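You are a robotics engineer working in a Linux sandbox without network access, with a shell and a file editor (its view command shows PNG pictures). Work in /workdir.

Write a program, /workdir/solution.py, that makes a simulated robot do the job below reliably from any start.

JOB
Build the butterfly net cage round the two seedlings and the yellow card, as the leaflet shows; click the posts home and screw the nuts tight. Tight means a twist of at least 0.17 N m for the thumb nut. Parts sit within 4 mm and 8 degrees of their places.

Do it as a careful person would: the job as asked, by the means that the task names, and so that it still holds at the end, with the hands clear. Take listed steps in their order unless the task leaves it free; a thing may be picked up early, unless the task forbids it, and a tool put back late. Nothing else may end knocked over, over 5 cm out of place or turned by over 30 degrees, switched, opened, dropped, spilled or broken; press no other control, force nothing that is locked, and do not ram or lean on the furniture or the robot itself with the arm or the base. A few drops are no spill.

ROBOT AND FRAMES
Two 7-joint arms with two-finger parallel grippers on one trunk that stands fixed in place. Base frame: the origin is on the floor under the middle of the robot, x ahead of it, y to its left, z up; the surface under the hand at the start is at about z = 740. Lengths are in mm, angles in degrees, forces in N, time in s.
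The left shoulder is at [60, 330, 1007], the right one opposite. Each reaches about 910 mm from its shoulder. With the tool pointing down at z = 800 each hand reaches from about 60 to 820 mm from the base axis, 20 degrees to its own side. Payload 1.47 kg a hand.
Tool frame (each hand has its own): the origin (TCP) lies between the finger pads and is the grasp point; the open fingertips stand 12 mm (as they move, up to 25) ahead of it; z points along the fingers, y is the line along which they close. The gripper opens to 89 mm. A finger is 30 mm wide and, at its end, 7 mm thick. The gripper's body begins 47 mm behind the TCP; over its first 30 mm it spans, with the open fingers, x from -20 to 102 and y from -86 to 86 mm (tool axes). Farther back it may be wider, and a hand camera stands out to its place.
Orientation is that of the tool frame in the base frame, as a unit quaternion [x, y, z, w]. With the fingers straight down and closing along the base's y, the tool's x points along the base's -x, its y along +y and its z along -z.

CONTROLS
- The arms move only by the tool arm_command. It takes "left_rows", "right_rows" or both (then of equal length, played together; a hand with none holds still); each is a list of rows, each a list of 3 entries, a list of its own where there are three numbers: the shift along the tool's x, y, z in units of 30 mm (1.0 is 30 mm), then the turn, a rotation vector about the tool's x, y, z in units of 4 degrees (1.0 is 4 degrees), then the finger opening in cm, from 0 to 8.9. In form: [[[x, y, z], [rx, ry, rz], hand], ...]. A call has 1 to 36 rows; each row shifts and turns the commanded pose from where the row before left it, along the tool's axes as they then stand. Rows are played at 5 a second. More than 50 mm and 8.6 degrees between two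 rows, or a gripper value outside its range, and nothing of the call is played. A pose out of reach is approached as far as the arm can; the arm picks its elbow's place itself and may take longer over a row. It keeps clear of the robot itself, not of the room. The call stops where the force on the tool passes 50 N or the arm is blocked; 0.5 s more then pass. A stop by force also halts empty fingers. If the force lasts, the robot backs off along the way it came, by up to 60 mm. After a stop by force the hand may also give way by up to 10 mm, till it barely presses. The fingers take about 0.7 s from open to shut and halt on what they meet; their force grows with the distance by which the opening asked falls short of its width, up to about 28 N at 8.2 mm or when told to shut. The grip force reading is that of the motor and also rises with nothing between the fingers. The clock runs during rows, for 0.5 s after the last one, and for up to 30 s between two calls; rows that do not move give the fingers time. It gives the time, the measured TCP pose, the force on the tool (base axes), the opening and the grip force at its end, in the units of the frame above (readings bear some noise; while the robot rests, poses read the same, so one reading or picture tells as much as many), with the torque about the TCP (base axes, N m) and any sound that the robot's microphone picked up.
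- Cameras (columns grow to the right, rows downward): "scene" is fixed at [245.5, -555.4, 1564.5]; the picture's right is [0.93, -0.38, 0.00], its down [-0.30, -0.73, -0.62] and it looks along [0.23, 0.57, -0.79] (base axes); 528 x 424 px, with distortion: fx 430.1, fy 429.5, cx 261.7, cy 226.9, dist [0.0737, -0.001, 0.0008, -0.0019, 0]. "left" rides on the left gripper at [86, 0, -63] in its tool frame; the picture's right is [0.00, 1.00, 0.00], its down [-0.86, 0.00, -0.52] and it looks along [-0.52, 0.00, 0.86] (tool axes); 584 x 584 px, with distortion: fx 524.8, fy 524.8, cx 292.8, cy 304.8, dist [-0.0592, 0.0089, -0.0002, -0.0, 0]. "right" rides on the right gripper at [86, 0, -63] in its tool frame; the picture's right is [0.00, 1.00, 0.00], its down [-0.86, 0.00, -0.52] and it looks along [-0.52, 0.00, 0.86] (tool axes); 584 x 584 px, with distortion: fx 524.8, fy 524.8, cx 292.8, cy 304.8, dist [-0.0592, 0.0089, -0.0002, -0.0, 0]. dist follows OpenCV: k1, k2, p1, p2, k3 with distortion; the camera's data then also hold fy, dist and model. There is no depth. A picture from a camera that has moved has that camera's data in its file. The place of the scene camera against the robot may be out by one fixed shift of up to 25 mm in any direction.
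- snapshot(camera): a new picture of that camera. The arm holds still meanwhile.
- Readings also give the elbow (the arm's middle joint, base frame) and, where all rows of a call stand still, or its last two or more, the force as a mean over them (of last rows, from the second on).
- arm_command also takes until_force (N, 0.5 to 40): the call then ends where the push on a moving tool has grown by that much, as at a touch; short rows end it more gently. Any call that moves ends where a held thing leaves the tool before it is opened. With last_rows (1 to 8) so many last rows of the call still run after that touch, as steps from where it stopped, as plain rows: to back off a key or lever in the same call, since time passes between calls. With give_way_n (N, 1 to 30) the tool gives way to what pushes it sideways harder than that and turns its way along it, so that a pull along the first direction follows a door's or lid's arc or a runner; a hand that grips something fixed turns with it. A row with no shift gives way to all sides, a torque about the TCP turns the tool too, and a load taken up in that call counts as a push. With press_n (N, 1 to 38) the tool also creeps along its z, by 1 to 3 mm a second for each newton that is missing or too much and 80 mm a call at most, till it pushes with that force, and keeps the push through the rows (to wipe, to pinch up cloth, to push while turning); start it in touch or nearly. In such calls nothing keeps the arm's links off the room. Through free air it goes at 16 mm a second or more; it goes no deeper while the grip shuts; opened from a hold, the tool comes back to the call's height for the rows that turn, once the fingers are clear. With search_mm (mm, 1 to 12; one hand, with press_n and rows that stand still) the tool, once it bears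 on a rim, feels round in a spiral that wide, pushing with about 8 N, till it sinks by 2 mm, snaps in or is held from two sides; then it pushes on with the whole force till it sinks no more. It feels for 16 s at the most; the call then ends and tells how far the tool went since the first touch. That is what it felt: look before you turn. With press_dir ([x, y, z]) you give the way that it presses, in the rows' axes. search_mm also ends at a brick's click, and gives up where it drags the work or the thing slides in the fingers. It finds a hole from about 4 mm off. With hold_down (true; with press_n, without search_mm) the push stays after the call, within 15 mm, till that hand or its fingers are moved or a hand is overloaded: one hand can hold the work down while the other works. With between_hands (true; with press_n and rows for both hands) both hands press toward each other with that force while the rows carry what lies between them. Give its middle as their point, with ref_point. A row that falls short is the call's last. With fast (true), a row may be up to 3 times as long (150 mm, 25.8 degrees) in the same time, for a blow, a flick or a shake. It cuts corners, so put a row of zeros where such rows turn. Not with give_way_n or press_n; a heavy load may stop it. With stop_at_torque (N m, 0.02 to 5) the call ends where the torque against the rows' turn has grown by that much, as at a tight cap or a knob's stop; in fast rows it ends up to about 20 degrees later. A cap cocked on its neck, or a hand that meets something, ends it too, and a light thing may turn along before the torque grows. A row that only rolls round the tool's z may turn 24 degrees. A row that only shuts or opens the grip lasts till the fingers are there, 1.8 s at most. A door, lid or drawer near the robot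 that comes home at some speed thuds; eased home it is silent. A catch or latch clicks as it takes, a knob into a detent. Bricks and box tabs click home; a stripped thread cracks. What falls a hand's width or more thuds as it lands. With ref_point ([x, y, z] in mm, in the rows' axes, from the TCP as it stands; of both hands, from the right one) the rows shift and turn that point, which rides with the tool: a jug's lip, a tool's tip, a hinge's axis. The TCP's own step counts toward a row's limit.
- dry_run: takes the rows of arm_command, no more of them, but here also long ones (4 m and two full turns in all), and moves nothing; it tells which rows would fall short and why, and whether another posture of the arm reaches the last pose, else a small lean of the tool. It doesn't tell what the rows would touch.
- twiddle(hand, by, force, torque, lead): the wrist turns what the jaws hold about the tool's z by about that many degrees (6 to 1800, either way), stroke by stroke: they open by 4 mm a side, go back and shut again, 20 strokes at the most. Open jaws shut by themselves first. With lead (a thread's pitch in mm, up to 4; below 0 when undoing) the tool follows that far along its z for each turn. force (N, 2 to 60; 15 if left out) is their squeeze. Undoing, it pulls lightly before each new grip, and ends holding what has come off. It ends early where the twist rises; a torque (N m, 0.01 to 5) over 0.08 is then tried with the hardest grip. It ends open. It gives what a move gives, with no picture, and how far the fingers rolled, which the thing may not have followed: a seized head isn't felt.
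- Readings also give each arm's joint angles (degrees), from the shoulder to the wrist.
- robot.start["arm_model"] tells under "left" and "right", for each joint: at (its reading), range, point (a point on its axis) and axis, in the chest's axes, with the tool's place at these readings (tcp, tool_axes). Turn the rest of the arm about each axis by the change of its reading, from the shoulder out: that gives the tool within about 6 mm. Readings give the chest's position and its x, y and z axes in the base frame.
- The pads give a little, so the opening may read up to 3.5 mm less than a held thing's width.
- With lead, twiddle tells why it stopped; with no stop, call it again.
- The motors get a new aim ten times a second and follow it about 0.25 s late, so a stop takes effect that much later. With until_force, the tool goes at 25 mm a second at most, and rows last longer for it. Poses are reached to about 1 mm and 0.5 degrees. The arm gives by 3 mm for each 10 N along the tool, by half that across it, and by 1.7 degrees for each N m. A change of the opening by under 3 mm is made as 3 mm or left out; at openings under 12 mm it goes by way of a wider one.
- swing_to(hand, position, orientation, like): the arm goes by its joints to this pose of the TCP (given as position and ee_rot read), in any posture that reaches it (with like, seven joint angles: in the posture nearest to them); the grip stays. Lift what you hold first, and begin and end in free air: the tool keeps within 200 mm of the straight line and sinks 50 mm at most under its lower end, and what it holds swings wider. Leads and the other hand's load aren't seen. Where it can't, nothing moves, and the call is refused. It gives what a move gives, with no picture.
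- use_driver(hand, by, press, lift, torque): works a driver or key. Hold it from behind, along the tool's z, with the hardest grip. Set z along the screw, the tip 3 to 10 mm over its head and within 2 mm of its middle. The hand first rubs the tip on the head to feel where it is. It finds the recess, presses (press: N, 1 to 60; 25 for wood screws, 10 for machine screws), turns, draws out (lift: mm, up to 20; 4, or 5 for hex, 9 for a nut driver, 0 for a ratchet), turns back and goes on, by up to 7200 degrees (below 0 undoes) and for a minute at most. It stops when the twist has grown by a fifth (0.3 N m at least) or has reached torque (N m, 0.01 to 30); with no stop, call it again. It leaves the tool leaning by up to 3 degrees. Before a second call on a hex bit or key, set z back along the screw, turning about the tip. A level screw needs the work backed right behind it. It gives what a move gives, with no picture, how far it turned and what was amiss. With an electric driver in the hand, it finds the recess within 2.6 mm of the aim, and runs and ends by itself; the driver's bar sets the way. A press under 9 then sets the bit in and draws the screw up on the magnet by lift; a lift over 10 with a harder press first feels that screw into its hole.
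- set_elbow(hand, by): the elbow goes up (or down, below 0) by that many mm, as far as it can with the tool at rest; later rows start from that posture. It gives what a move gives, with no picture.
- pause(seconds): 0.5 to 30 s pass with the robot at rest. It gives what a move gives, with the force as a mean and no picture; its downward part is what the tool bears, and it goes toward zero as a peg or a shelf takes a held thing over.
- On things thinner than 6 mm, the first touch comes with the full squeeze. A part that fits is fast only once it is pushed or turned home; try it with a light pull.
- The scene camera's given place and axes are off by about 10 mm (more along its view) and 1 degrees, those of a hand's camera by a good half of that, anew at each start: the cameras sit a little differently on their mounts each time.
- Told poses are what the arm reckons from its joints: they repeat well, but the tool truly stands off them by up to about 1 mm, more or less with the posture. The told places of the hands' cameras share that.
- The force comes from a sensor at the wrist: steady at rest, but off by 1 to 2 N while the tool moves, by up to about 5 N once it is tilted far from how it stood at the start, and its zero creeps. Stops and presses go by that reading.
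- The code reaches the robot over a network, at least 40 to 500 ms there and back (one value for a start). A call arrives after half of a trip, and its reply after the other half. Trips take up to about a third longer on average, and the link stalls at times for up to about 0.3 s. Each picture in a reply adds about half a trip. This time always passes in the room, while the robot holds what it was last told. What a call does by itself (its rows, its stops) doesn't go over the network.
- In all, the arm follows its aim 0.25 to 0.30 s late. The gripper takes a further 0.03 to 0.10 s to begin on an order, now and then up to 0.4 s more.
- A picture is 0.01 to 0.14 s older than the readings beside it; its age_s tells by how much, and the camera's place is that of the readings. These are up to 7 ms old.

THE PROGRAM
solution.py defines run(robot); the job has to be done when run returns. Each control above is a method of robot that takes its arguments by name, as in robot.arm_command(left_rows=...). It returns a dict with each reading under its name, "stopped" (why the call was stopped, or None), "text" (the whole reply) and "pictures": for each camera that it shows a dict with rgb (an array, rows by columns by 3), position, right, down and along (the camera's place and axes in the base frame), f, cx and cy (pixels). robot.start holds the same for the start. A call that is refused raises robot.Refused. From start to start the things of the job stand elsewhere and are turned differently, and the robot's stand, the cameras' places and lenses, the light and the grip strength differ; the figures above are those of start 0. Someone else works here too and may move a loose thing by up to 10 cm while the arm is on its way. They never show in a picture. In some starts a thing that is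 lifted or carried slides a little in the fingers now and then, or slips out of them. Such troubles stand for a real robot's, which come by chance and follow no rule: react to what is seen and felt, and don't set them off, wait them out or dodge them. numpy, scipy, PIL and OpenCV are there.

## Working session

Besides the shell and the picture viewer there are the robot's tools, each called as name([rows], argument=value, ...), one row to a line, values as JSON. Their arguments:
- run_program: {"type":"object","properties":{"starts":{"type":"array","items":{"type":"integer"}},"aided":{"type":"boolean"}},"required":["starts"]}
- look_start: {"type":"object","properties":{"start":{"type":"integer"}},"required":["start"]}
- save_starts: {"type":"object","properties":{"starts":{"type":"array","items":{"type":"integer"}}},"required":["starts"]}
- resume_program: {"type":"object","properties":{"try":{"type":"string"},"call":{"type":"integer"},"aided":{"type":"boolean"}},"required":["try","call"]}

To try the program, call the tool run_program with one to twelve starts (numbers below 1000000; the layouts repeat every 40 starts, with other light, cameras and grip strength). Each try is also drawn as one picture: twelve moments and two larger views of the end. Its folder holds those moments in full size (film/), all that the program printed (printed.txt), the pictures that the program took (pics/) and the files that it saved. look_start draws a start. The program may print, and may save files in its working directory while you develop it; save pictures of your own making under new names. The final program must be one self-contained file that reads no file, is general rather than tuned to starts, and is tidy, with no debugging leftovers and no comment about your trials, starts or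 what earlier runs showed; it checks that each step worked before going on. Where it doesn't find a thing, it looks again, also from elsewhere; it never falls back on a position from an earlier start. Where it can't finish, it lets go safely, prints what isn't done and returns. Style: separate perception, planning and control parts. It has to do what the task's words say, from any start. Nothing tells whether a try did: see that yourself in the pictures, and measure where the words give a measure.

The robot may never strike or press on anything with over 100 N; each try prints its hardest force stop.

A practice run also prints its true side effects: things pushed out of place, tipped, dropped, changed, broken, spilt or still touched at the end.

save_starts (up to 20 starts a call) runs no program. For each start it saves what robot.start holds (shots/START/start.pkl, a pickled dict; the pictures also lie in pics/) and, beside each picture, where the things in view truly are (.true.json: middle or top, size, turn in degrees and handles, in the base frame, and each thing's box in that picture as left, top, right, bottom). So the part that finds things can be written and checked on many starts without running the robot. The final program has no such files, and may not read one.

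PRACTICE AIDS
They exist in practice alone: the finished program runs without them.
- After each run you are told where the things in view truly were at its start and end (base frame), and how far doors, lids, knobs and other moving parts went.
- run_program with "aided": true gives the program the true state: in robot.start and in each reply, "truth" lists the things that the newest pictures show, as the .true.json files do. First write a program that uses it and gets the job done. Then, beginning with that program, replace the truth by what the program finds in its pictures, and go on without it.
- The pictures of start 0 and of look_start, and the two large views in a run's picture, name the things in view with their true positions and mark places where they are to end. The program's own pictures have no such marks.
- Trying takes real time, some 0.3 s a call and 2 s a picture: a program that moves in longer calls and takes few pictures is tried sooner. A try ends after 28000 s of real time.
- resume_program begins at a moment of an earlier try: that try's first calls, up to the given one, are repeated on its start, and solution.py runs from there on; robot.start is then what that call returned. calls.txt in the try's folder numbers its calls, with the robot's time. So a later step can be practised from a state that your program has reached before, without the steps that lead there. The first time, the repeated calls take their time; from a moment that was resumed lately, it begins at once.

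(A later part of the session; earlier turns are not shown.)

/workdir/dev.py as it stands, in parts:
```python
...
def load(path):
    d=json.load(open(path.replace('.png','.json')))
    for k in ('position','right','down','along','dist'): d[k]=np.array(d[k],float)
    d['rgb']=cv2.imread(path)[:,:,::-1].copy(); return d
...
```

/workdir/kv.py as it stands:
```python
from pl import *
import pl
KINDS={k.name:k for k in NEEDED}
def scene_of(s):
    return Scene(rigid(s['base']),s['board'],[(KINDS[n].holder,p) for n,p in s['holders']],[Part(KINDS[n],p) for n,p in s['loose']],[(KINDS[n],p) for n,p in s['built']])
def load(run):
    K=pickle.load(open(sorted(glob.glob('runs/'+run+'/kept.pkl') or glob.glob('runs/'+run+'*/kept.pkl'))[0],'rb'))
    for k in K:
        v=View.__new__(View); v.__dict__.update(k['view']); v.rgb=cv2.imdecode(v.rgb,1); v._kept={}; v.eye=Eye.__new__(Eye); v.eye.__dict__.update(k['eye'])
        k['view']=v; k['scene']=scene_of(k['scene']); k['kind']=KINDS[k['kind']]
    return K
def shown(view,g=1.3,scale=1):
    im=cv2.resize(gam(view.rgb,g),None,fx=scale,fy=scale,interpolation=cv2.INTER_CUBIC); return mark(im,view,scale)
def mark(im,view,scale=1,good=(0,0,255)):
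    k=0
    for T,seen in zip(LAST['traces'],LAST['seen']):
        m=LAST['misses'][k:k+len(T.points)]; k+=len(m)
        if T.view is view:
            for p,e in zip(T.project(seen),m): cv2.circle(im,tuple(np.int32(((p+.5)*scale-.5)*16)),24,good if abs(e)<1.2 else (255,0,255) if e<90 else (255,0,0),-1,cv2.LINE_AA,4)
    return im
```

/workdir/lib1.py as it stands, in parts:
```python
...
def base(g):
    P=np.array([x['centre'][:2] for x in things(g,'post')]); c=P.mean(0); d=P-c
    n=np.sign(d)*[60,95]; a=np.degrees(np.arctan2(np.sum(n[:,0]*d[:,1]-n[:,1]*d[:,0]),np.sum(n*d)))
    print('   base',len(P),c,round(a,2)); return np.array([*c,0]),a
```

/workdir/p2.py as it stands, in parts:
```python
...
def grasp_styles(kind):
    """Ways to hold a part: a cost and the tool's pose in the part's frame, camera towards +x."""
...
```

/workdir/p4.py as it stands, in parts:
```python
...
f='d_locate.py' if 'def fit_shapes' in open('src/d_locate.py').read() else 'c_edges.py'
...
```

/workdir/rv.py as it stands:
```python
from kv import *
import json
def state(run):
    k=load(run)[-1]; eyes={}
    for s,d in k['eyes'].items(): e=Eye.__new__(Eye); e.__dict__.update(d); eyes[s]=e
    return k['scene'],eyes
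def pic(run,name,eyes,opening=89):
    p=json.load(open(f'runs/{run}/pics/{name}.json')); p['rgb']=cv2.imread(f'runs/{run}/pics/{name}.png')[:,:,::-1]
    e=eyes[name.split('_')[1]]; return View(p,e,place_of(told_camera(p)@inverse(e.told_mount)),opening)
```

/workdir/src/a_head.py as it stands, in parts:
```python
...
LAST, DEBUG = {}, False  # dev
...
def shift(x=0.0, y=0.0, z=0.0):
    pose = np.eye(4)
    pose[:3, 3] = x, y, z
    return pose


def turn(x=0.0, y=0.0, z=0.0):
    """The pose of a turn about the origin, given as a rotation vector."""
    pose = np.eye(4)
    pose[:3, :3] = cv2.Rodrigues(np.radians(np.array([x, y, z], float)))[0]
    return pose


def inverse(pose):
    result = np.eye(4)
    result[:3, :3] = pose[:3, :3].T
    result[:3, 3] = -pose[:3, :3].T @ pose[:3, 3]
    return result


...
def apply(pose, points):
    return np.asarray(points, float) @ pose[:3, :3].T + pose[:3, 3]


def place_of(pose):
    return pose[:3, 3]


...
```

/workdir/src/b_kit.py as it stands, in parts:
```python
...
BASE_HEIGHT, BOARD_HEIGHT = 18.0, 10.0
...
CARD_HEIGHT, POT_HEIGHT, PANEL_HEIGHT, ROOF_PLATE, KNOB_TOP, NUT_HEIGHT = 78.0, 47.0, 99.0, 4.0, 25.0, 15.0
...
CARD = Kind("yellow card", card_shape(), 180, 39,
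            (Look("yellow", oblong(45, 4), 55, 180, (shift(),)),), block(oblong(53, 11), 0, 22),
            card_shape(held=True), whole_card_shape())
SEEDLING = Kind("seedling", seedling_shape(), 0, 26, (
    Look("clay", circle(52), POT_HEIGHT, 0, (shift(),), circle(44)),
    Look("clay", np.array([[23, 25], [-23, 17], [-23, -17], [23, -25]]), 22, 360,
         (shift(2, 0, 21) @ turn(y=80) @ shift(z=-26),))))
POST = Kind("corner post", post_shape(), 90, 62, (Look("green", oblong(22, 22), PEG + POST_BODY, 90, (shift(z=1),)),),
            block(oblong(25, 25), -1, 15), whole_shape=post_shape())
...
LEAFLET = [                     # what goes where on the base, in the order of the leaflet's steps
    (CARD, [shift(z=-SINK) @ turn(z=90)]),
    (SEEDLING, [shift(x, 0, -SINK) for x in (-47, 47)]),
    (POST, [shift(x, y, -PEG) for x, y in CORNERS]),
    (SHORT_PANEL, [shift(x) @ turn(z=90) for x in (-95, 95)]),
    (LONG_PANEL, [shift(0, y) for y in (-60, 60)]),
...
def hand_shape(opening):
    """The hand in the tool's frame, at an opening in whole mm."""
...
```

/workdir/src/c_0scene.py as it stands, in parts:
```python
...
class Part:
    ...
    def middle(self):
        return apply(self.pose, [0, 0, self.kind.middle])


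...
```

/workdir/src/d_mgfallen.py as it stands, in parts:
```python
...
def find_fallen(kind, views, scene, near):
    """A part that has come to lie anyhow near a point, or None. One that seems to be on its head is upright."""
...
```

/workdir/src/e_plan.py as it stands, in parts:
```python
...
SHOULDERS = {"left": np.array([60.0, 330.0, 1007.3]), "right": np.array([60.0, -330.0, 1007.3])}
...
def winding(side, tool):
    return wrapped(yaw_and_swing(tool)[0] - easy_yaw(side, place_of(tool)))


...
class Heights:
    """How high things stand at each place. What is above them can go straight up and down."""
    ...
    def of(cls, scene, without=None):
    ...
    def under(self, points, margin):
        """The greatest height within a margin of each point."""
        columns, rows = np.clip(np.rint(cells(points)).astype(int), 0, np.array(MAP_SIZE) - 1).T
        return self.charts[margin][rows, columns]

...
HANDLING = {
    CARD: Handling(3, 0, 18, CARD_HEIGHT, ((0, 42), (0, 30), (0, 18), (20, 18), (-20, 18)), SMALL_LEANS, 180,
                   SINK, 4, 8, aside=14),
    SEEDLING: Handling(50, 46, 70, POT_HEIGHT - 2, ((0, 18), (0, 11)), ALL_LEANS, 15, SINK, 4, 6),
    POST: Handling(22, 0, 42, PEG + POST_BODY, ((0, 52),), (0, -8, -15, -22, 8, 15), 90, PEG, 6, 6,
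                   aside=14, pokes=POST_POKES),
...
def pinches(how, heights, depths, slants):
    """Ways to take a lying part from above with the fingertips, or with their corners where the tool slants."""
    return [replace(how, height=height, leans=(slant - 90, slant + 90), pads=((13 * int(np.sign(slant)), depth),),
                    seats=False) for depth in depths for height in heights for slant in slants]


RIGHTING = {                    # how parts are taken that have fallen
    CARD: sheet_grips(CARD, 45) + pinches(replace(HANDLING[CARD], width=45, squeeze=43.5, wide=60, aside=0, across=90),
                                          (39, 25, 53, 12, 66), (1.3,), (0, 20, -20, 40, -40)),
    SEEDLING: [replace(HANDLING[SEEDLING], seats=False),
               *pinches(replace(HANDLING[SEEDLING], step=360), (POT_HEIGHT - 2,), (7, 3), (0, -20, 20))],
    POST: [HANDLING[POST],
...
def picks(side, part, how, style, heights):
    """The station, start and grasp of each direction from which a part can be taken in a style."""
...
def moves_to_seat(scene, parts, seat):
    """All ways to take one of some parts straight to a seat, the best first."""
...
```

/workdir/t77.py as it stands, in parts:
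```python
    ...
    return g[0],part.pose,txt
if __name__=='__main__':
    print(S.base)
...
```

```bash
cd /workdir && cat > t78.py <<'EOF'
from rv import *
import time
S,eyes=state('071_start423')
L=dict(LEAFLET)
S.loose=[p for p in S.loose if p.kind not in (CARD,SEEDLING,POST)]
ps=sorted(L[POST],key=lambda s:np.linalg.norm(place_of(S.base@s)[:2]-[606,75]))
S.built=[(k,s) for k,ss in LEAFLET[:2] for s in ss]+[(POST,s) for s in ps[1:]]
seat=ps[0]
if __name__=='__main__':
    V=[pic('070_start423',n+'_right',eyes) for n in ('457','463','468','473')]
    part=find_fallen(POST,V,S,np.array([630,-170,770.]))
    print(LAST['fallen'].share,part.middle,part.pose)
    pickle.dump(part.pose,open('p423.pkl','wb'))
    sc=replace(S,loose=S.loose+[part]); H=Heights.of(sc,part)
    for height in (6,12,18,25,32,40,62,85,100,106):
        row=[]
        for slant in (0,25,-25,35,-35,45,-45,55,-55,65,-65):
            how=pinches(HANDLING[POST],(height,),(6,),(slant,))[0]
            c=[f.cost for side in SHOULDERS for _,st in grasp_styles(how) for f,_,_ in picks(side,part,how,st,H)]
            row.append('%4.1f'%min(c) if c else '  - ')
        print(height,*row)
EOF
time python3 t78.py; cat src/f_control.py | sed -n 1,150p
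```

```text
0.9153847941849427 [ 631.36 -176.46  760.14] [[   0.13   -0.      0.99  569.86]
 [  -0.99    0.02    0.13 -184.29]
 [  -0.02   -1.      0.    760.01]
 [   0.      0.      0.      1.  ]]
6   -    -    -    -   2.0   -   0.5   -   0.0   -   0.5
12   -    -    -    -    -    -   4.0   -   0.5   -   2.0
18   -    -    -    -    -    -    -    -   4.0   -   2.0
25   -    -    -    -    -    -    -    -    -    -    - 
32   -    -    -    -    -    -    -    -    -    -    - 
40   -    -    -    -    -    -    -    -    -    -    - 
62   -    -    -    -    -    -    -    -    -    -    - 
85   -    -    -    -    -    -    -    -    -    -    - 
100   -    -    -    -    -    -    -    -    -    -    - 
106   -    -    -    -    -    -    -    -    -    -    - 


# ======================================================================================
# Control
# ======================================================================================

MOST_ROWS, ROW_SHIFT, ROW_TURN, ROW_ROLL = 36, 45.0, 8.0, 22.0
OPEN = 89.0
POSTURE = [0, 0, 0, 100, 0, 100, 0]         # joint angles with the elbow up, and shoulder and wrist unwound
WINDS_UP = "joint 1 at its end"


class Mishap(Exception):
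    """A step did not go as planned."""


class Link:
    """The robot and its newest readings."""

    def __init__(self, robot):
        self.robot, self.readings = robot, dict(robot.start)
        self.snaps = 0                      # how often a part was heard to click home

    def call(self, control, **arguments):
        try:
            reply = getattr(self.robot, control)(**arguments)
        except self.robot.Refused as refusal:
            raise Mishap(f"the robot refused {control}: {refusal}") from refusal
        self.readings.update(reply)
        self.snaps += "snap" in str(reply.get("heard"))
        trace_call(control, arguments, reply)  # dev
        return reply


def line(start, goal, step=ROW_SHIFT):
    """Poses on the straight line to a goal, a row apart."""
    rotation = turn_of(inverse(start) @ goal)
    count = int(max(distance(start, goal) / step, np.linalg.norm(rotation) / ROW_TURN)) + 1
    return [shift(*((place_of(goal) - place_of(start)) * k / count)) @ start @ turn(*(rotation * k / count))
            for k in range(1, count + 1)]


class Arm:
    def __init__(self, link, side):
        self.link, self.side = link, side
        self.order = OPEN                   # the opening that is asked of the fingers
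        self.load = np.zeros((0, 3))        # points on what it holds, in the tool's frame
        self.slack = 0.0                    # how far that could slide down in the fingers
        self.eye = Eye(link.readings["pictures"][side], self.pose)

    def reading(self, name):
        return np.array(self.link.readings[f"{self.side}_{name}"], float)

    @property
    def pose(self):
        pose = shift(*self.reading("position"))
        pose[:3, :3] = Rotation.from_quat(self.reading("ee_rot")).as_matrix()
        return pose

    @property
    def opening(self):
        return float(self.reading("grip_width"))

    def look(self):
        picture = self.link.call("snapshot", camera=self.side)["pictures"][self.side]
        return View(picture, self.eye, place_of(self.pose), self.opening)

    def rows(self, steps):
        return [[(place_of(step) / 30).tolist(), (turn_of(step) / 4).tolist(), self.order / 10] for step in steps]

    def steps_to(self, poses):
        return [inverse(before) @ after for before, after in zip([self.pose, *poses], poses)]

    def play(self, steps, rest=0, **options):
        """Play steps in the tool's frame and some rows of rest; returns why they were stopped, or None."""
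        rows = self.rows([*steps, *[shift()] * rest])
        for first in range(0, len(rows), MOST_ROWS):
            reply = self.link.call("arm_command", **{f"{self.side}_rows": rows[first:first + MOST_ROWS]}, **options)
            if reply["stopped"]:
                return reply["stopped"]
        return None

    def follow(self, poses, rest=1):
        """Go through free air along poses."""
        dense = [pose for before, after in zip([self.pose, *poses], poses) for pose in line(before, after)]
        stopped = self.play(self.steps_to(dense), rest)
        if not stopped and 10 < distance(self.pose, poses[-1]) < 30:
            stopped = self.play(self.steps_to(line(self.pose, poses[-1])), 1)
        if stopped or distance(self.pose, poses[-1]) > 10:
            note("short", self.side, self.reading("joint angles"), self.reading("elbow"), place_of(poses[-1]), distance(self.pose, poses[-1]))  # dev
            raise Mishap(f"the {self.side} arm did not get there: {stopped or 'out of reach'}")

    def dry_run(self, *ways):
        """What the robot says of some lists of poses, followed one after the other."""
        count = MOST_ROWS // len(ways) - 2
        picked = [pose for way in ways for pose in [*way[:-2][::len(way) // count + 1], *way[-2:]]]
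        return self.link.call("dry_run", **{f"{self.side}_rows": self.rows(self.steps_to(picked))})["text"]

    def reaches(self, *ways):
        """Whether the arm can follow some ways, if need be after its shoulder was unwound."""
        verdict = self.dry_run(*ways)
        return "every row is in reach" in verdict or WINDS_UP in verdict

    def settle(self, goal, within=0.45):
        """Work off what the arm misses of a pose close by."""
        for _ in range(5):
            if distance(self.pose, goal) < within and np.linalg.norm(turn_of(inverse(self.pose) @ goal)) < 0.3:
                return
            self.follow([goal])

    def feel_to(self, goal, force, step=4.0):
        """Go straight to a pose, slowly; returns whether something stopped the tool on its way."""
        return bool(self.play(self.steps_to(line(self.pose, goal, step)), rest=1, until_force=force))

    def is_wound_up(self):
        """Whether the shoulder has gone the long way round. With a load, only near its end does that count."""
        swivel, lean = self.reading("joint angles")[:2]
        return lean < 0 and abs(swivel) > (150 if len(self.load) else 75)

    def swing_to(self, goal):
        """Go to a pose by the joints, into the unwound posture."""
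        self.link.call("swing_to", hand=self.side, position=place_of(goal).tolist(),
                       orientation=Rotation.from_matrix(goal[:3, :3]).as_quat().tolist(), like=POSTURE)

    def twist(self, point):
        """The torque on the tool about the vertical through a point, in N m."""
        lever = (place_of(self.pose) - point) / 1000
        return float((self.reading("moment") + np.cross(lever, self.reading("force")))[2])

    def set_fingers(self, opening):
        self.order = opening
        self.play([], rest=2)

    def press(self, force, rows=10, **options):
        """Push straight down with a force, and give way to what pushes from the side."""
        self.play([], rows, press_n=force, press_dir=(-self.pose[2, :3]).tolist(), **options)

    def wipe(self, offset, force):
        """Go sideways while pushing down with a force."""
        self.play(self.steps_to(line(self.pose, shift(*offset) @ self.pose, 5.0)), press_n=force,
                  press_dir=(-self.pose[2, :3]).tolist())

    def unload(self):
        self.press(1, give_way_n=1)


class Screwing:
    """Strokes of a hand that turn a thumb nut about its upright stud.

    The pads creep under load, so the twist is read right after each step. Three readings count.
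real	0m5.968s
user	0m5.293s
sys	0m0.496s
```

```bash
cd /workdir && for r in 052_start253 052_start255 052_start256; do echo == $r; awk '/take yellow card/{n++} n>=1' runs/$r/log.txt | awk '/take seedling/{exit} {print}' | grep -v "swung\| cage \|looked round\|short \(left\|right\)" | cut -c1-150; done; cat x_drop.py
```

```text
== 052_start253
#86 t133 take yellow card right 0.30 [ 539.5 -434.7  810.8] 90.14 [ 0. -0.  0.]
#91 t141 examined yellow card [1.00 0.89/39] [-0.5 -0.3  0. ] [ 0.  0. -0.]
#107 t165 gripped 2.80 [-0.2  0.1  0.2] [ 0.2 -0.1 -0.1] [-32.  18.  20. 123.  -9.  40.  84.]
#111 t174 DROPPED yellow card 0.90 [550.8 -70.3 820.1]
#111 t174 MISHAP dropped on purpose
#133 t203 found yellow card [592.1 -58.8 769.3] 89
#135 t213 drag left [40.  0.  0.] 143.84 [ 0. -0.  0.]
#141 t246 dragged [40.3 -0.7  0. ] [-1.2  0.3  5.6]
#163 t283 found yellow card [629.6 -58.9 769.1] 92
#166 t298 drag left [ 0. 25.  0.] 145.67 [ 0. -0.  0.]
#172 t314 dragged [ 0.2 24.2  0.1] [ 0.3 -0.9  2. ]
#194 t352 found yellow card [630.1 -36.7 768.8] 92
#196 t363 drag left [ 0. 25.  0.] 147.25 [ 0. -0.  0.]
#202 t380 dragged [-0.8 23.6  0.8] [-0.5 -1.   3. ]
#224 t419 found yellow card [630.2 -14.4 768.8] 91
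#226 t430 drag left [ 0. 25.  0.] 148.87 [ 0. -0.  0.]
#232 t446 dragged [-0.3 25.2  0.7] [-0.4 -0.4  5.6]
#252 t476 UNWIND left [-91. -51.  96.  73.  29.  76.  48.] 0
#254 t485 unwound [ 8.  5. 26. 89. -2. 86.  2.]
#257 t492 found yellow card [630.4   9.1 770.2] 91
#258 t492 take yellow card left 13.30 [638.   54.6 784.7] -177.01 [-45.1  -1.1   0. ] 78.00 13 45 3 0.00
#268 t517 examined twice yellow card [0.91 0.79/137] [-0.3  0.2 -1.6] 89.45
#274 t528 MISHAP the hand met something on its way to a part
#278 t542 take yellow card right 11.00 [667.7  25.  785.2] -142.94 [-36.2 -28.6   0. ] 74.00 13 45 3 0.00
#288 t562 examined twice yellow card [0.89 0.75/132] [ 7.6 -4.7 -0.4] 89.73
#299 t581 MISHAP the hand met something on its way to a part
== 052_start255
#86 t120 take yellow card right 0.40 [ 439.1 -284.9  810.6] -90.13 [ 0. -0.  0.]
#91 t129 examined yellow card [0.83 0.75/32] [-0.3 -0.4  0. ] [ 0.   0.  -0.4]
#108 t152 gripped 2.90 [-0.5  0.   0.1] [0.5 0.5 0.6] [  6.   0.   1. 146.  -1.  34. -82.]
#112 t162 DROPPED yellow card 0.88 [448.2  53.9 820.8]
#112 t162 MISHAP dropped on purpose
#134 t195 found yellow card [563.8  36.6 762.6] 109
#136 t204 take yellow card right 13.70 [542.2  36.8 796.9] -179.77 [ -0.3 -21.3   0. ] 12 1.30 0.00 45 90.00
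#147 t253 examined twice yellow card [1.00 0.97/158] [-0.1 -0.6 -0.5] 107.81
#156 t268 gripped 44.80 [-0.5 -0.4  0.1] [-0.1  0.4 -0. ] [ 30.  31.   9. 111. -42.  26.  74.]
#161 t276 held [0.96 0.49/34] [-0.1  0.3  0. ] [-0.1 -0.4 -0.1] 44.80
#169 t290 lowered 0.35 [-0.5  0.   0.3] [0.2 0.6 0.4]
#174 t306 take yellow card left 8.30 [444.1 224.3 784. ] 159.95 [-42.3  15.4   0. ] 78.00 13 45 3 0.00
#184 t323 examined twice yellow card [0.92 0.82/140] [-0.4  1.3  0.1] 90.20
#184 t323 MOVED a yellow card has to be taken in another way
#185 t323 drag left [-25.   0.   0.] 160.19 [ 0. -0.  0.]
#191 t341 dragged [-24.5   0.1  -0.2] [-1.4  0.1  6.5]
#213 t368 found yellow card [439.9 184.6 769.7] 91
#214 t368 drag left [25.  0.  0.] 159.06 [ 0. -0.  0.]
#220 t388 dragged [25.8  0.1 -0.8] [-0.1  0.2  1.2]
#240 t413 UNWIND left [-106.  -13.  106.   96.   13.   80.   38.] 0
#243 t424 unwound [ 1.  5.  6. 90. -0. 86.  0.]
#246 t429 found yellow card [465.9 184.5 770.1] 91
#247 t429 take yellow card left 7.20 [485.8 225.7 785.2] 178.69 [-45.8  -1.9   0. ] 78.00 13 45 3 0.00
#257 t453 examined twice yellow card [0.99 0.96/150] [-0.2 -0.1 -1.4] 90.39
#257 t453 MOVED a yellow card has to be taken in another way
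#258 t453 drag left [25.  0.  0.] 160.26 [ 0. -0.  0.]
#264 t469 dragged [25.1 -0.3  0. ] [-0.1 -0.1  0.9]
#286 t496 found yellow card [490.7 184.4 769.7] 91
#287 t496 take yellow card left 12.50 [511.5 225.4 784.8] 158.89 [-42.7  13.9   0. ] 78.00 13 45 3 0.00
#297 t520 examined twice yellow card [0.91 0.79/139] [-0.1 -0.4 -0.9] 89.63
#307 t537 gripped 12.80 [-1.8  2.7  5.2] [0.3 0.1 1.8] [-54.  32.  52. 132.  36.  36. -38.]
#308 t540 scooped 50.30 2.90
#313 t546 held [1.00 0.80/12] [ 2.  -0.  -1.3] [ 0.  -1.3  0. ] 2.90
#317 t554 lowered -1.02 [0.3 0.  0.3] [-0.9 -0.2 -1. ]
#324 t562 seated yellow card [1.00 0.90/52] [ 0.1 -0.7  0.3] [-0.3  0.2 -0.1]
== 052_start256
#86 t109 take yellow card right 0.50 [ 489.2 -334.9  810.6] 90.28 [ 0. -0.  0.]
#91 t117 examined yellow card [0.84 0.76/33] [-0.1 -0.1  0. ] [ 0.   0.  -0.7]
#98 t127 gripped 2.90 [0.4 0.  0.1] [-0.1  0.3  0.5] [-28.   8.  27. 137.  -6.  36.  94.]
#102 t136 DROPPED yellow card 0.99 [500.   29.6 818.8]
#102 t136 MISHAP dropped on purpose
#124 t169 found yellow card [610.3  58.2 763.8] 109
#127 t180 take yellow card right 13.80 [589.1  58.8 798.4] -179.30 [ -1.  -20.5   0. ] 12 1.30 0.00 45 90.00
#130 t218 UNWIND right [-94. -50. 126.  90.  12.  46.  65.] 0
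#132 t228 unwound [16.  5. 24. 90. -2. 86.  2.]
#141 t246 examined twice yellow card [0.98 0.94/148] [ 0.1 -0.6 -1.1] 108.84
#155 t267 gripped 44.80 [ 0.5 -0.5  0. ] [-0.1 -0.3  0.1] [ 34.  38.   5.  98. -32.  30.  63.]
#160 t274 held [0.97 0.49/35] [-0.1  0.  -0. ] [0.2 0.3 0. ] 44.80
#168 t287 lowered 0.22 [ 0.3  0.9 -0.6] [-0.1 -0.4  0.2]
#173 t302 take yellow card left 8.30 [514.1 174.2 783.9] 179.97 [-45.   0.   0.] 78.00 13 45 3 0.00
#183 t318 examined twice yellow card [0.86 0.71/129] [ 0.1 -0.3  1.1] 89.83
#200 t342 gripped 12.40 [0.3 0.6 6. ] [ 1.2 -0.2  2.5] [ -3.  22.   6. 128.  66.  48. -53.]
#201 t345 scooped 49.55 2.90
#206 t349 held [0.95 0.78/17] [ 3.7  0.1 -5.6] [ 0.1 -0.5 -0. ] 2.90
#214 t361 lowered -2.96 [-1.3 -0.5  0.9] [-0.4  0.4 -3. ]
#221 t368 seated yellow card [0.90 0.84/49] [-0.1 -0.6 -0.2] [ 0.5 -0.1 -0. ]
def run(robot):
    bench = Bench(robot); start_dev(bench)
    try:
        bench.survey(); b = Builder(bench); S = bench.scene
        print(S.board.round(), place_of(S.base))
        kind = LONG_PANEL
        move = b.choose(moves(S, b.loose(kind), shift(0, 0, 30), 25)); b.take(move); arm = b.arm
        spot = shift(560, -490, 745)
        goal = min((spot @ turn(z=z) @ turn(x=x) @ inverse(b.held) for z in (0, 180) for x in (-25, 25)), key=lambda p: (not in_reach(arm.side, p), p[1, 3]))
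        bench.go_to(arm, goal); arm.set_fingers(80); b.hold(None)
        bench.travel(arm, shift(z=150) @ goal)
        v = bench.any_look_at(place_of(spot) - [0, 50, 0], 330, arm)
        keep(v, 'flat', S, kind, None, spot)
        print([t for t in bench.link.readings['truth'] if 'long' in t['name']])
    except Exception:
        print(traceback.format_exc()[-700:])
    pickle.dump(DEV['kept'], open('kept.pkl', 'wb'))
```

```bash
cd /workdir && cat > t79.py <<'EOF'
from rv import *
import time
S,eyes=state('071_start421')
S.loose=[p for p in S.loose if p.kind is not CARD]
seat=dict(LEAFLET)[CARD][0]
def show(m): return '%.1f %s h%.0f off%.0f d%s sc%s'%(m.cost,m.side,m.how.height,m.how.offsets[0],m.how.depth,m.how.scoop)
def card(yaw,half,inside_by,along,rot):
    return S.base@turn(z=yaw)@shift(half-inside_by,along,1.5)@turn(z=rot)@turn(y=90)@turn(z=90)@shift(z=-39)
from multiprocessing import Pool
def f(a):
    t=time.time(); ms=moves_to_seat(S,[Part(CARD,card(*a))],seat)
    return '%s %3d %s %.1fs'%(a,len(ms),show(ms[0]) if ms else '',time.time()-t)
if __name__=='__main__':
    print(CARD_HEIGHT,BASE_HEIGHT)
    jobs=[(90,80,i,0,r) for r in (0,30,60,67,90,120,180) for i in (6,10,14,20)]+[(0,115,i,0,r) for r in (0,45,67,90) for i in (6,10,14,20)]
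    for r in Pool(2).map(f,jobs): print(r)
EOF
time python3 t79.py; grep -n "def card_shape" -A14 src/b_kit.py
```

```text
78.0 18.0
(90, 80, 6, 0, 0)  63 4.4 right h78 off0 d13 sc45 3.0s
(90, 80, 10, 0, 0)  56 4.4 right h78 off0 d13 sc45 2.8s
(90, 80, 14, 0, 0)  56 4.4 right h78 off0 d13 sc45 2.8s
(90, 80, 20, 0, 0)  54 4.4 right h78 off0 d13 sc45 2.8s
(90, 80, 6, 0, 30)  37 4.6 right h78 off0 d13 sc45 2.7s
(90, 80, 10, 0, 30)  38 4.6 right h78 off0 d13 sc45 2.7s
(90, 80, 14, 0, 30)  32 4.9 right h78 off0 d13 sc45 2.7s
(90, 80, 20, 0, 30)  25 5.4 right h78 off0 d13 sc45 2.5s
(90, 80, 6, 0, 60)   9 6.6 left h78 off0 d13 sc45 2.5s
(90, 80, 10, 0, 60)   6 6.7 left h78 off0 d13 sc45 2.5s
(90, 80, 14, 0, 60)   4 6.7 left h78 off0 d13 sc45 2.5s
(90, 80, 20, 0, 60)   2 7.2 left h78 off0 d13 sc45 2.5s
(90, 80, 6, 0, 67)   5 7.7 right h78 off0 d13 sc45 2.6s
(90, 80, 10, 0, 67)   3 7.7 right h78 off0 d13 sc45 2.6s
(90, 80, 14, 0, 67)   1 7.7 right h78 off0 d13 sc45 2.6s
(90, 80, 20, 0, 67)   0  2.6s
(90, 80, 6, 0, 90)   0  2.6s
(90, 80, 10, 0, 90)   0  2.6s
(90, 80, 14, 0, 90)   0  2.5s
(90, 80, 20, 0, 90)   0  2.5s
(90, 80, 6, 0, 120)   0  2.1s
(90, 80, 10, 0, 120)   0  2.1s
(90, 80, 14, 0, 120)   0  2.1s
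(90, 80, 20, 0, 120)   0  2.1s
(90, 80, 6, 0, 180)   0  1.6s
(90, 80, 10, 0, 180)   0  1.6s
(90, 80, 14, 0, 180)   0  1.5s
(90, 80, 20, 0, 180)   0  1.5s
(0, 115, 6, 0, 0)   3 13.1 left h62 off-22 d13 sc45 1.4s
(0, 115, 10, 0, 0)  11 8.3 left h78 off0 d13 sc45 1.4s
(0, 115, 14, 0, 0)  16 4.8 left h78 off0 d13 sc45 1.5s
(0, 115, 20, 0, 0)  15 4.3 left h78 off0 d13 sc45 1.5s
(0, 115, 6, 0, 45)   0  1.9s
(0, 115, 10, 0, 45)   0  1.9s
(0, 115, 14, 0, 45)   0  1.9s
(0, 115, 20, 0, 45)   0  1.8s
(0, 115, 6, 0, 67)   0  1.9s
(0, 115, 10, 0, 67)   0  2.0s
(0, 115, 14, 0, 67)   0  2.0s
(0, 115, 20, 0, 67)   0  2.0s
(0, 115, 6, 0, 90)   0  2.3s
(0, 115, 10, 0, 90)   0  3.0s
(0, 115, 14, 0, 90)   0  2.4s
(0, 115, 20, 0, 90)   0  2.4s
142:def card_shape(held=False):
143-    shape = Shape(3.0).add_solid(oblong(45, 3), 4.8, CARD_HEIGHT, "yellow", outline="sides")
144-    shape.add_solid(oblong(37, 3), 0, 4.8, "yellow", oblong(45, 3)).add_cross_edges(45, 3, 4.8, "yellow")
145-    if held:
146-        return shape.add_cross_edges(45, 3, CARD_HEIGHT, "white")
147-    return shape.add_strip(45, 3, CARD_HEIGHT, "bright")
148-
149-
150-def whole_card_shape():
151-    shape = Shape(3.0).add_solid(oblong(45, 3), 4.8, CARD_HEIGHT, "yellow", outline="sides top")
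152-    return shape.add_solid(oblong(38, 3), 0, 4.8, "yellow", oblong(45, 3), "sides bottom")
153-
154-
155-def seedling_shape():
156-    shape = Shape(3.0)
real	0m52.910s
user	1m37.577s
sys	0m0.209s
```

```bash
cd /workdir && cat > t80.py <<'EOF'
from rv import *
import time
from multiprocessing import Pool
L=dict(LEAFLET)
ST={r:state(r)[0] for r in ('071_start423','071_start421')}
def make(n):
    rng=np.random.default_rng(n); S0=ST[sorted(ST)[n%2]]
    for _ in range(200):
        posts=sorted([p for p in S0.loose if p.kind is POST],key=lambda p:-p.middle[1]); seats=sorted(L[POST],key=lambda s:-(S0.base@s)[0,3])
        k=rng.integers(4)
        S=replace(S0,loose=[p for p in S0.loose if p.kind not in (CARD,SEEDLING,POST)]+posts[k+1:],built=[(a,s) for a,ss in LEAFLET[:2] for s in ss]+[(POST,s) for s in seats[:k]])
        u=rng.random(); foot=posts[k].middle*(1-u)+place_of(S.base@seats[k])*u; a=rng.random()*360
        mid=foot[:2]+rng.normal(0,12,2)+65*np.array([np.cos(np.radians(a)),np.sin(np.radians(a))])
        H=Heights.of(S)
        pose=shift(*mid,0)@turn(z=a)@turn(y=90)@shift(z=-62)
        pts=apply(pose,POST.shape.skin); under=H.under(pts,0)
        if under.max()-under.min()>1 and not (np.mean(under>under.max()-1)>0.65 and under.max()<770): continue
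        return S,Part(POST,shift(z=under.max()+11)@pose)
EXTRA={'ends':pinches(HANDLING[POST],(14,109),(6,),(45,-45,55,-55)),'ends0':pinches(HANDLING[POST],(14,109),(6,),(0,25,-25)),'steep':pinches(HANDLING[POST],(14,109),(6,),(65,-65)),'mid':pinches(HANDLING[POST],(62,85,40,100,25),(6,),(45,-45))}
def f(n):
    S,part=make(n); H=Heights.of(S,part); out=[]
    for hows in (RIGHTING[POST],*EXTRA.values()):
        out.append(min([f.cost for how in hows for side in SHOULDERS for _,st in grasp_styles(how) for f,_,_ in picks(side,part,how,st,H)],default=99))
    return out+list(apply(inverse(S.base),part.middle))
if __name__=='__main__':
    R=np.array(Pool(2).map(f,range(200)))
    for lim in (3,9):
        ok=R[:,:5]<lim
        print(lim,'now',ok[:,0].mean(),{k:(ok[:,0]|ok[:,i+1]).mean() for i,k in enumerate(EXTRA)},'all',ok.any(1).mean())
    print(R[~ok.any(1)][:,5:].round())
EOF
time python3 t80.py
```

```text
3 now 0.58 {'ends': np.float64(0.655), 'ends0': np.float64(0.645), 'steep': np.float64(0.64), 'mid': np.float64(0.605)} all 0.705
9 now 0.655 {'ends': np.float64(0.745), 'ends0': np.float64(0.725), 'steep': np.float64(0.71), 'mid': np.float64(0.7)} all 0.79
[[-134.   37.   -7.]
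 [-287.  100.   -7.]
 [-147.   31.   -7.]
 [ -19.  103.   -7.]
 [-245.   78.   -7.]
 [ -32.  -44.   11.]
 [-134.   21.   -7.]
 [-180.   78.   -7.]
 [-254.   82.   -7.]
 [ -16.  -60.   11.]
 [-149.   10.   -7.]
 [ -38.  -44.   11.]
 [ -13.  -68.   11.]
 [-151.   29.   -7.]
 [-238.   87.   -7.]
 [-137.   11.   -7.]
 [-159.    1.   -7.]
 [-151.   11.   -7.]
 [-265.   92.   -7.]
 [-210.   81.   -7.]
 [-180.  101.   -7.]
 [-137.   31.   -7.]
 [-205.   91.   -7.]
 [-137.  102.   -7.]
 [-149.  -44.   -7.]
 [ 106.    3.   11.]
 [ -23.  -52.   11.]
 [ -58.  -41.   11.]
 [-192.   26.   -7.]
 [-182.   32.   -7.]
 [-160.  -21.   -7.]
 [ -53.   77.   11.]
 [-214.   87.   -7.]
 [-190.   77.   -7.]
 [ -20.  -59.   11.]
 [-276.   92.   -7.]
 [-145.    1.   -7.]
 [-150.   56.   -7.]
 [ -32.  -57.   11.]
 [-155.  -12.   -7.]
 [-182.   73.   -7.]
 [-134.    0.   -7.]]
real	0m44.504s
user	1m25.783s
sys	0m2.072s
```

```bash
cd /workdir && cat > t81.py <<'EOF'
from t78 import *
part=Part(POST,pickle.load(open('p423.pkl','rb')))
sc=replace(S,loose=S.loose+[part]); H=Heights.of(sc,part)
for how in pinches(HANDLING[POST],(12,14,16),(6,),(45,-45,55,-55,65,-65)):
    for side in SHOULDERS:
        for _,st in grasp_styles(how):
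            for f,start,_ in picks(side,part,how,st,H):
                T=part.pose@start; print(how.height,how.leans,side,f,place_of(T),'z',T[:3,2],'x',T[:3,0],'wind %.0f'%winding(side,T), apply(T,hand_shape(30).skin)[:,2].min())
EOF
python3 t81.py; grep -n "def attitude" -A22 src/a_head.py; grep -n "def yaw_and_swing" -A10 src/a_head.py
```

```text
12 (-135, 45) left Station(cost=np.float64(4.127393065341925), lack=0.0, opening=42) [ 577.31 -183.79  782.91] z [ 0.7   0.1  -0.71] x [0.7  0.08 0.71] wind 52 755.5886164331038
12 (-135, 45) right Station(cost=np.float64(4.003856420660056), lack=0.0, opening=42) [ 577.31 -183.79  782.91] z [ 0.7   0.1  -0.71] x [0.7  0.08 0.71] wind -9 755.5886164331038
12 (-145, 35) left Station(cost=np.float64(0.6280123730871201), lack=0.0, opening=42) [ 573.43 -184.26  781.77] z [ 0.81  0.11 -0.57] x [0.57 0.06 0.82] wind 52 756.1788946429272
12 (-145, 35) right Station(cost=np.float64(0.5040132813054219), lack=0.0, opening=42) [ 573.43 -184.26  781.77] z [ 0.81  0.11 -0.57] x [0.57 0.06 0.82] wind -9 756.1788946429272
12 (-155, 25) left Station(cost=np.float64(2.1285029792407975), lack=0.0, opening=42) [ 569.81 -184.68  779.97] z [ 0.9   0.12 -0.42] x [0.42 0.04 0.91] wind 52 756.1764803188549
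12 (-155, 25) right Station(cost=np.float64(2.0041815313412057), lack=0.0, opening=42) [ 569.81 -184.68  779.97] z [ 0.9   0.12 -0.42] x [0.42 0.04 0.91] wind -9 756.1764803188549
14 (-145, 35) left Station(cost=np.float64(0.6273966706162957), lack=0.0, opening=42) [ 575.42 -184.01  781.77] z [ 0.81  0.11 -0.57] x [0.57 0.06 0.82] wind 52 756.1828732220613
14 (-145, 35) right Station(cost=np.float64(0.5039853277237), lack=0.0, opening=42) [ 575.42 -184.01  781.77] z [ 0.81  0.11 -0.57] x [0.57 0.06 0.82] wind -9 756.1828732220613
14 (-155, 25) left Station(cost=np.float64(2.1278822960199415), lack=0.0, opening=42) [ 571.8  -184.43  779.98] z [ 0.9   0.12 -0.42] x [0.42 0.04 0.91] wind 52 756.1804588979891
14 (-155, 25) right Station(cost=np.float64(2.0041525969316027), lack=0.0, opening=42) [ 571.8  -184.43  779.98] z [ 0.9   0.12 -0.42] x [0.42 0.04 0.91] wind -9 756.1804588979891
16 (-145, 35) left Station(cost=np.float64(2.1267845161946193), lack=0.0, opening=42) [ 577.4  -183.75  781.78] z [ 0.81  0.11 -0.57] x [0.57 0.06 0.82] wind 51 756.1868518011954
16 (-145, 35) right Station(cost=np.float64(2.003957676402239), lack=0.0, opening=42) [ 577.4  -183.75  781.78] z [ 0.81  0.11 -0.57] x [0.57 0.06 0.82] wind -9 756.1868518011954
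16 (-155, 25) left Station(cost=np.float64(2.1272651917488035), lack=0.0, opening=42) [ 573.78 -184.18  779.98] z [ 0.9   0.12 -0.42] x [0.42 0.04 0.91] wind 52 756.1844374771232
16 (-155, 25) right Station(cost=np.float64(2.0041239761223224), lack=0.0, opening=42) [ 573.78 -184.18  779.98] z [ 0.9   0.12 -0.42] x [0.42 0.04 0.91] wind -9 756.1844374771232
100:def attitude(yaw, lean=0.0):
101-    """A tool pointing down. At yaw 180 its camera is on the +x side; a lean below 0 raises it."""
102-    return turn(z=yaw) @ turn(y=-lean) @ TOOL_DOWN
103-
104-
105-def yaw_and_swing(tool):
106-    """Split a tool's orientation into a yaw about the vertical and a swing away from it."""
107-    swing = swing_between(-UP, tool[:3, 2])
108-    return heading((turn(*-swing) @ tool @ TOOL_DOWN)[:3, 0]), swing
105:def yaw_and_swing(tool):
106-    """Split a tool's orientation into a yaw about the vertical and a swing away from it."""
107-    swing = swing_between(-UP, tool[:3, 2])
108-    return heading((turn(*-swing) @ tool @ TOOL_DOWN)[:3, 0]), swing
```

```bash
cd /workdir && for r in 051_start253 051_start255 051_start256 051_start258; do echo == $r; awk '/take yellow card/{n++} n>=2' runs/$r/log.txt | awk '/take seedling/{exit} {print}' | grep -v "swung\| cage \|looked round\|short \(left\|right\)\|UNWIND\|unwound" | cut -c1-150; done
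```

```text
== 051_start253
#187 t345 take yellow card left 5.20 [470.3  -8.2 784.8] 89.19 [ -2.5 -45.3   0. ] 78.00 13 45 3 0.00
#197 t372 examined twice yellow card [0.96 0.88/146] [-0.3  0.1 -0.3] 90.57
#214 t404 gripped 11.20 [-1.8  0.2  7.6] [ 0.4 -0.9  4. ] [  12.   27.   38.  129. -108.   44.   46.]
#214 t404 MISHAP the yellow card is not in the fingers
#218 t414 take yellow card right 9.60 [469.7 -18.  784.7] -90.71 [ -3.1 -45.5   0. ] 78.00 13 45 3 0.00
#228 t436 examined twice yellow card [0.99 0.95/151] [ 4.2  0.7 -0.6] 90.92
#228 t436 MOVED a yellow card has to be taken in another way
#228 t436 STEP FAILED yellow card
== 051_start255
#127 t200 take yellow card right 10.60 [529.3  59.7 792. ] -176.37 [-1.1 -0.2  0. ] 66 1.30 0.00 45 90.00
#138 t250 examined twice yellow card [0.98 0.93/149] [-0.  -0.9 -0.5] 89.58
#150 t269 gripped 44.80 [-0.6 -0.5 -0.2] [-0.3 -0.7  0.4] [ 25.  39.  17.  94. -13.  48.  44.]
#155 t277 held [1.00 0.50/13] [0.1 1.5 0.1] [ 0.8 -0.1 -0. ] 44.80
#163 t291 lowered -0.11 [-0.4 -0.4  0.1] [ 0.2 -0.4 -0.1]
#168 t304 take yellow card left 8.30 [444.5 224.2 783.9] 159.93 [-42.3  15.4   0. ] 78.00 13 45 3 0.00
#178 t322 examined twice yellow card [0.91 0.79/138] [-0.6  0.9 -0. ] 90.13
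#191 t343 gripped 12.80 [-0.9 -0.1  5.9] [ 1.1 -0.1  2.3] [-24.  20.  20. 133.  58.  48. -52.]
#191 t343 MISHAP the yellow card is not in the fingers
#195 t352 take yellow card left 9.20 [483.3 225.3 784.4] 179.46 [-45.1  -1.5   0. ] 78.00 13 45 3 0.00
#206 t372 examined twice yellow card [0.99 0.96/150] [-0.9 -4.9 -0. ] 90.19
#219 t394 gripped 13.10 [-0.8  0.4  5.9] [ 1.3 -0.6  2.5] [-40.  32.  39. 122.  28.  54. -45.]
#219 t394 MISHAP the yellow card is not in the fingers
#222 t403 STEP FAILED yellow card
== 051_start256
#133 t182 take yellow card right 10.70 [542.6   1.4 791.8] 176.25 [-0.5 -0.2  0. ] 25 1.30 0.00 45 90.00
#143 t229 examined twice yellow card [0.97 0.91/147] [-0.3 -0.4 -0.3] 89.83
#143 t229 MOVED a yellow card has to be taken in another way
#153 t276 examined twice yellow card [0.99 0.96/150] [ 0.1 -0.1 -0.2] 89.51
#154 t276 take yellow card right 10.70 [570.2  -1.6 791.6] 176.42 [ 1.3 -0.6  0. ] 53 1.30 0.00 45 90.00
#164 t316 examined twice yellow card [0.98 0.95/149] [ 0.1  0.2 -0. ] 89.34
#180 t338 gripped 45.20 [-0.4 -0.3  1.4] [-0.1 -0.4  0.6] [  5.  43.  35.  94. -29.  51.  54.]
#185 t346 held [1.00 0.50/13] [-0.1  0.5 -0.1] [-0.6  0.1  0. ] 44.80
#193 t359 lowered -0.04 [ 0.4 -0.4  0.6] [ 0.3  0.3 -0. ]
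#197 t370 take yellow card left 8.30 [544.3 174.4 784. ] 179.97 [-45.   0.   0.] 78.00 13 45 3 0.00
#207 t387 examined twice yellow card [0.84 0.67/126] [-0.3  1.1  1.7] 90.61
#223 t410 gripped 12.10 [-0.5  1.4  5.3] [0.7 0.  2.1] [-30.  32.  35. 121.  49.  39. -41.]
#223 t410 MISHAP the yellow card is not in the fingers
#227 t419 take yellow card left 9.30 [552.6 175.5 785.3] -161.03 [-43.1 -18.    0. ] 78.00 13 45 3 0.00
#238 t438 examined twice yellow card [0.87 0.73/132] [-0.8 -3.9 -0.5] 90.63
#247 t452 gripped 11.50 [1.1 1.2 5.2] [ 1.4 -0.4  3.8] [-53.  46.  62. 131.  32.   9. -20.]
#247 t452 MISHAP the yellow card is not in the fingers
#251 t464 STEP FAILED yellow card
== 051_start258
#142 t277 take yellow card left 12.50 [397.1  21.7 778.2] -152.51 [-9.8 15.2  0. ] 66 1.30 0.00 45 90.00
#152 t316 examined twice yellow card [0.92 0.82/126] [-0.2  0.2 -0.6] 88.32
#169 t341 gripped 44.80 [ 0.  -0.3  0.6] [ 0.3 -0.3  0.4] [ 11.  23.  26. 124.  10.  43.  56.]
#174 t348 held [1.00 0.52/13] [-0.1 -0.9 -0.3] [-1.5 -0.   0. ] 44.80
#181 t362 lowered -1.72 [ 0.4 -0.1  1.6] [ 0.5  0.1 -1.7]
#183 t363 take yellow card left 6.30 [544.5 273.3 784. ] 179.77 [-45.    0.2   0. ] 78.00 13 45 3 0.00
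#196 t390 examined twice yellow card [0.91 0.79/139] [-0.4  0.1 -0.4] 89.59
#207 t410 gripped 12.70 [-0.2 -0.7  5.3] [ 0.1 -0.1  2.8] [-43.  37.  37. 116.  33.  48. -37.]
#207 t410 MISHAP the yellow card is not in the fingers
#211 t420 take yellow card left 7.80 [564.1 273.  784.6] -161.27 [-42.2 -16.    0. ] 78.00 13 45 3 0.00
#222 t441 examined twice yellow card [0.92 0.79/139] [-1.  -4.2 -0.2] 89.68
#230 t457 gripped 13.60 [0.  0.2 6. ] [1.4 0.9 2.8] [-65.  46.  60. 129.  19.  22. -16.]
#230 t457 MISHAP the yellow card is not in the fingers
#234 t472 STEP FAILED yellow card
```

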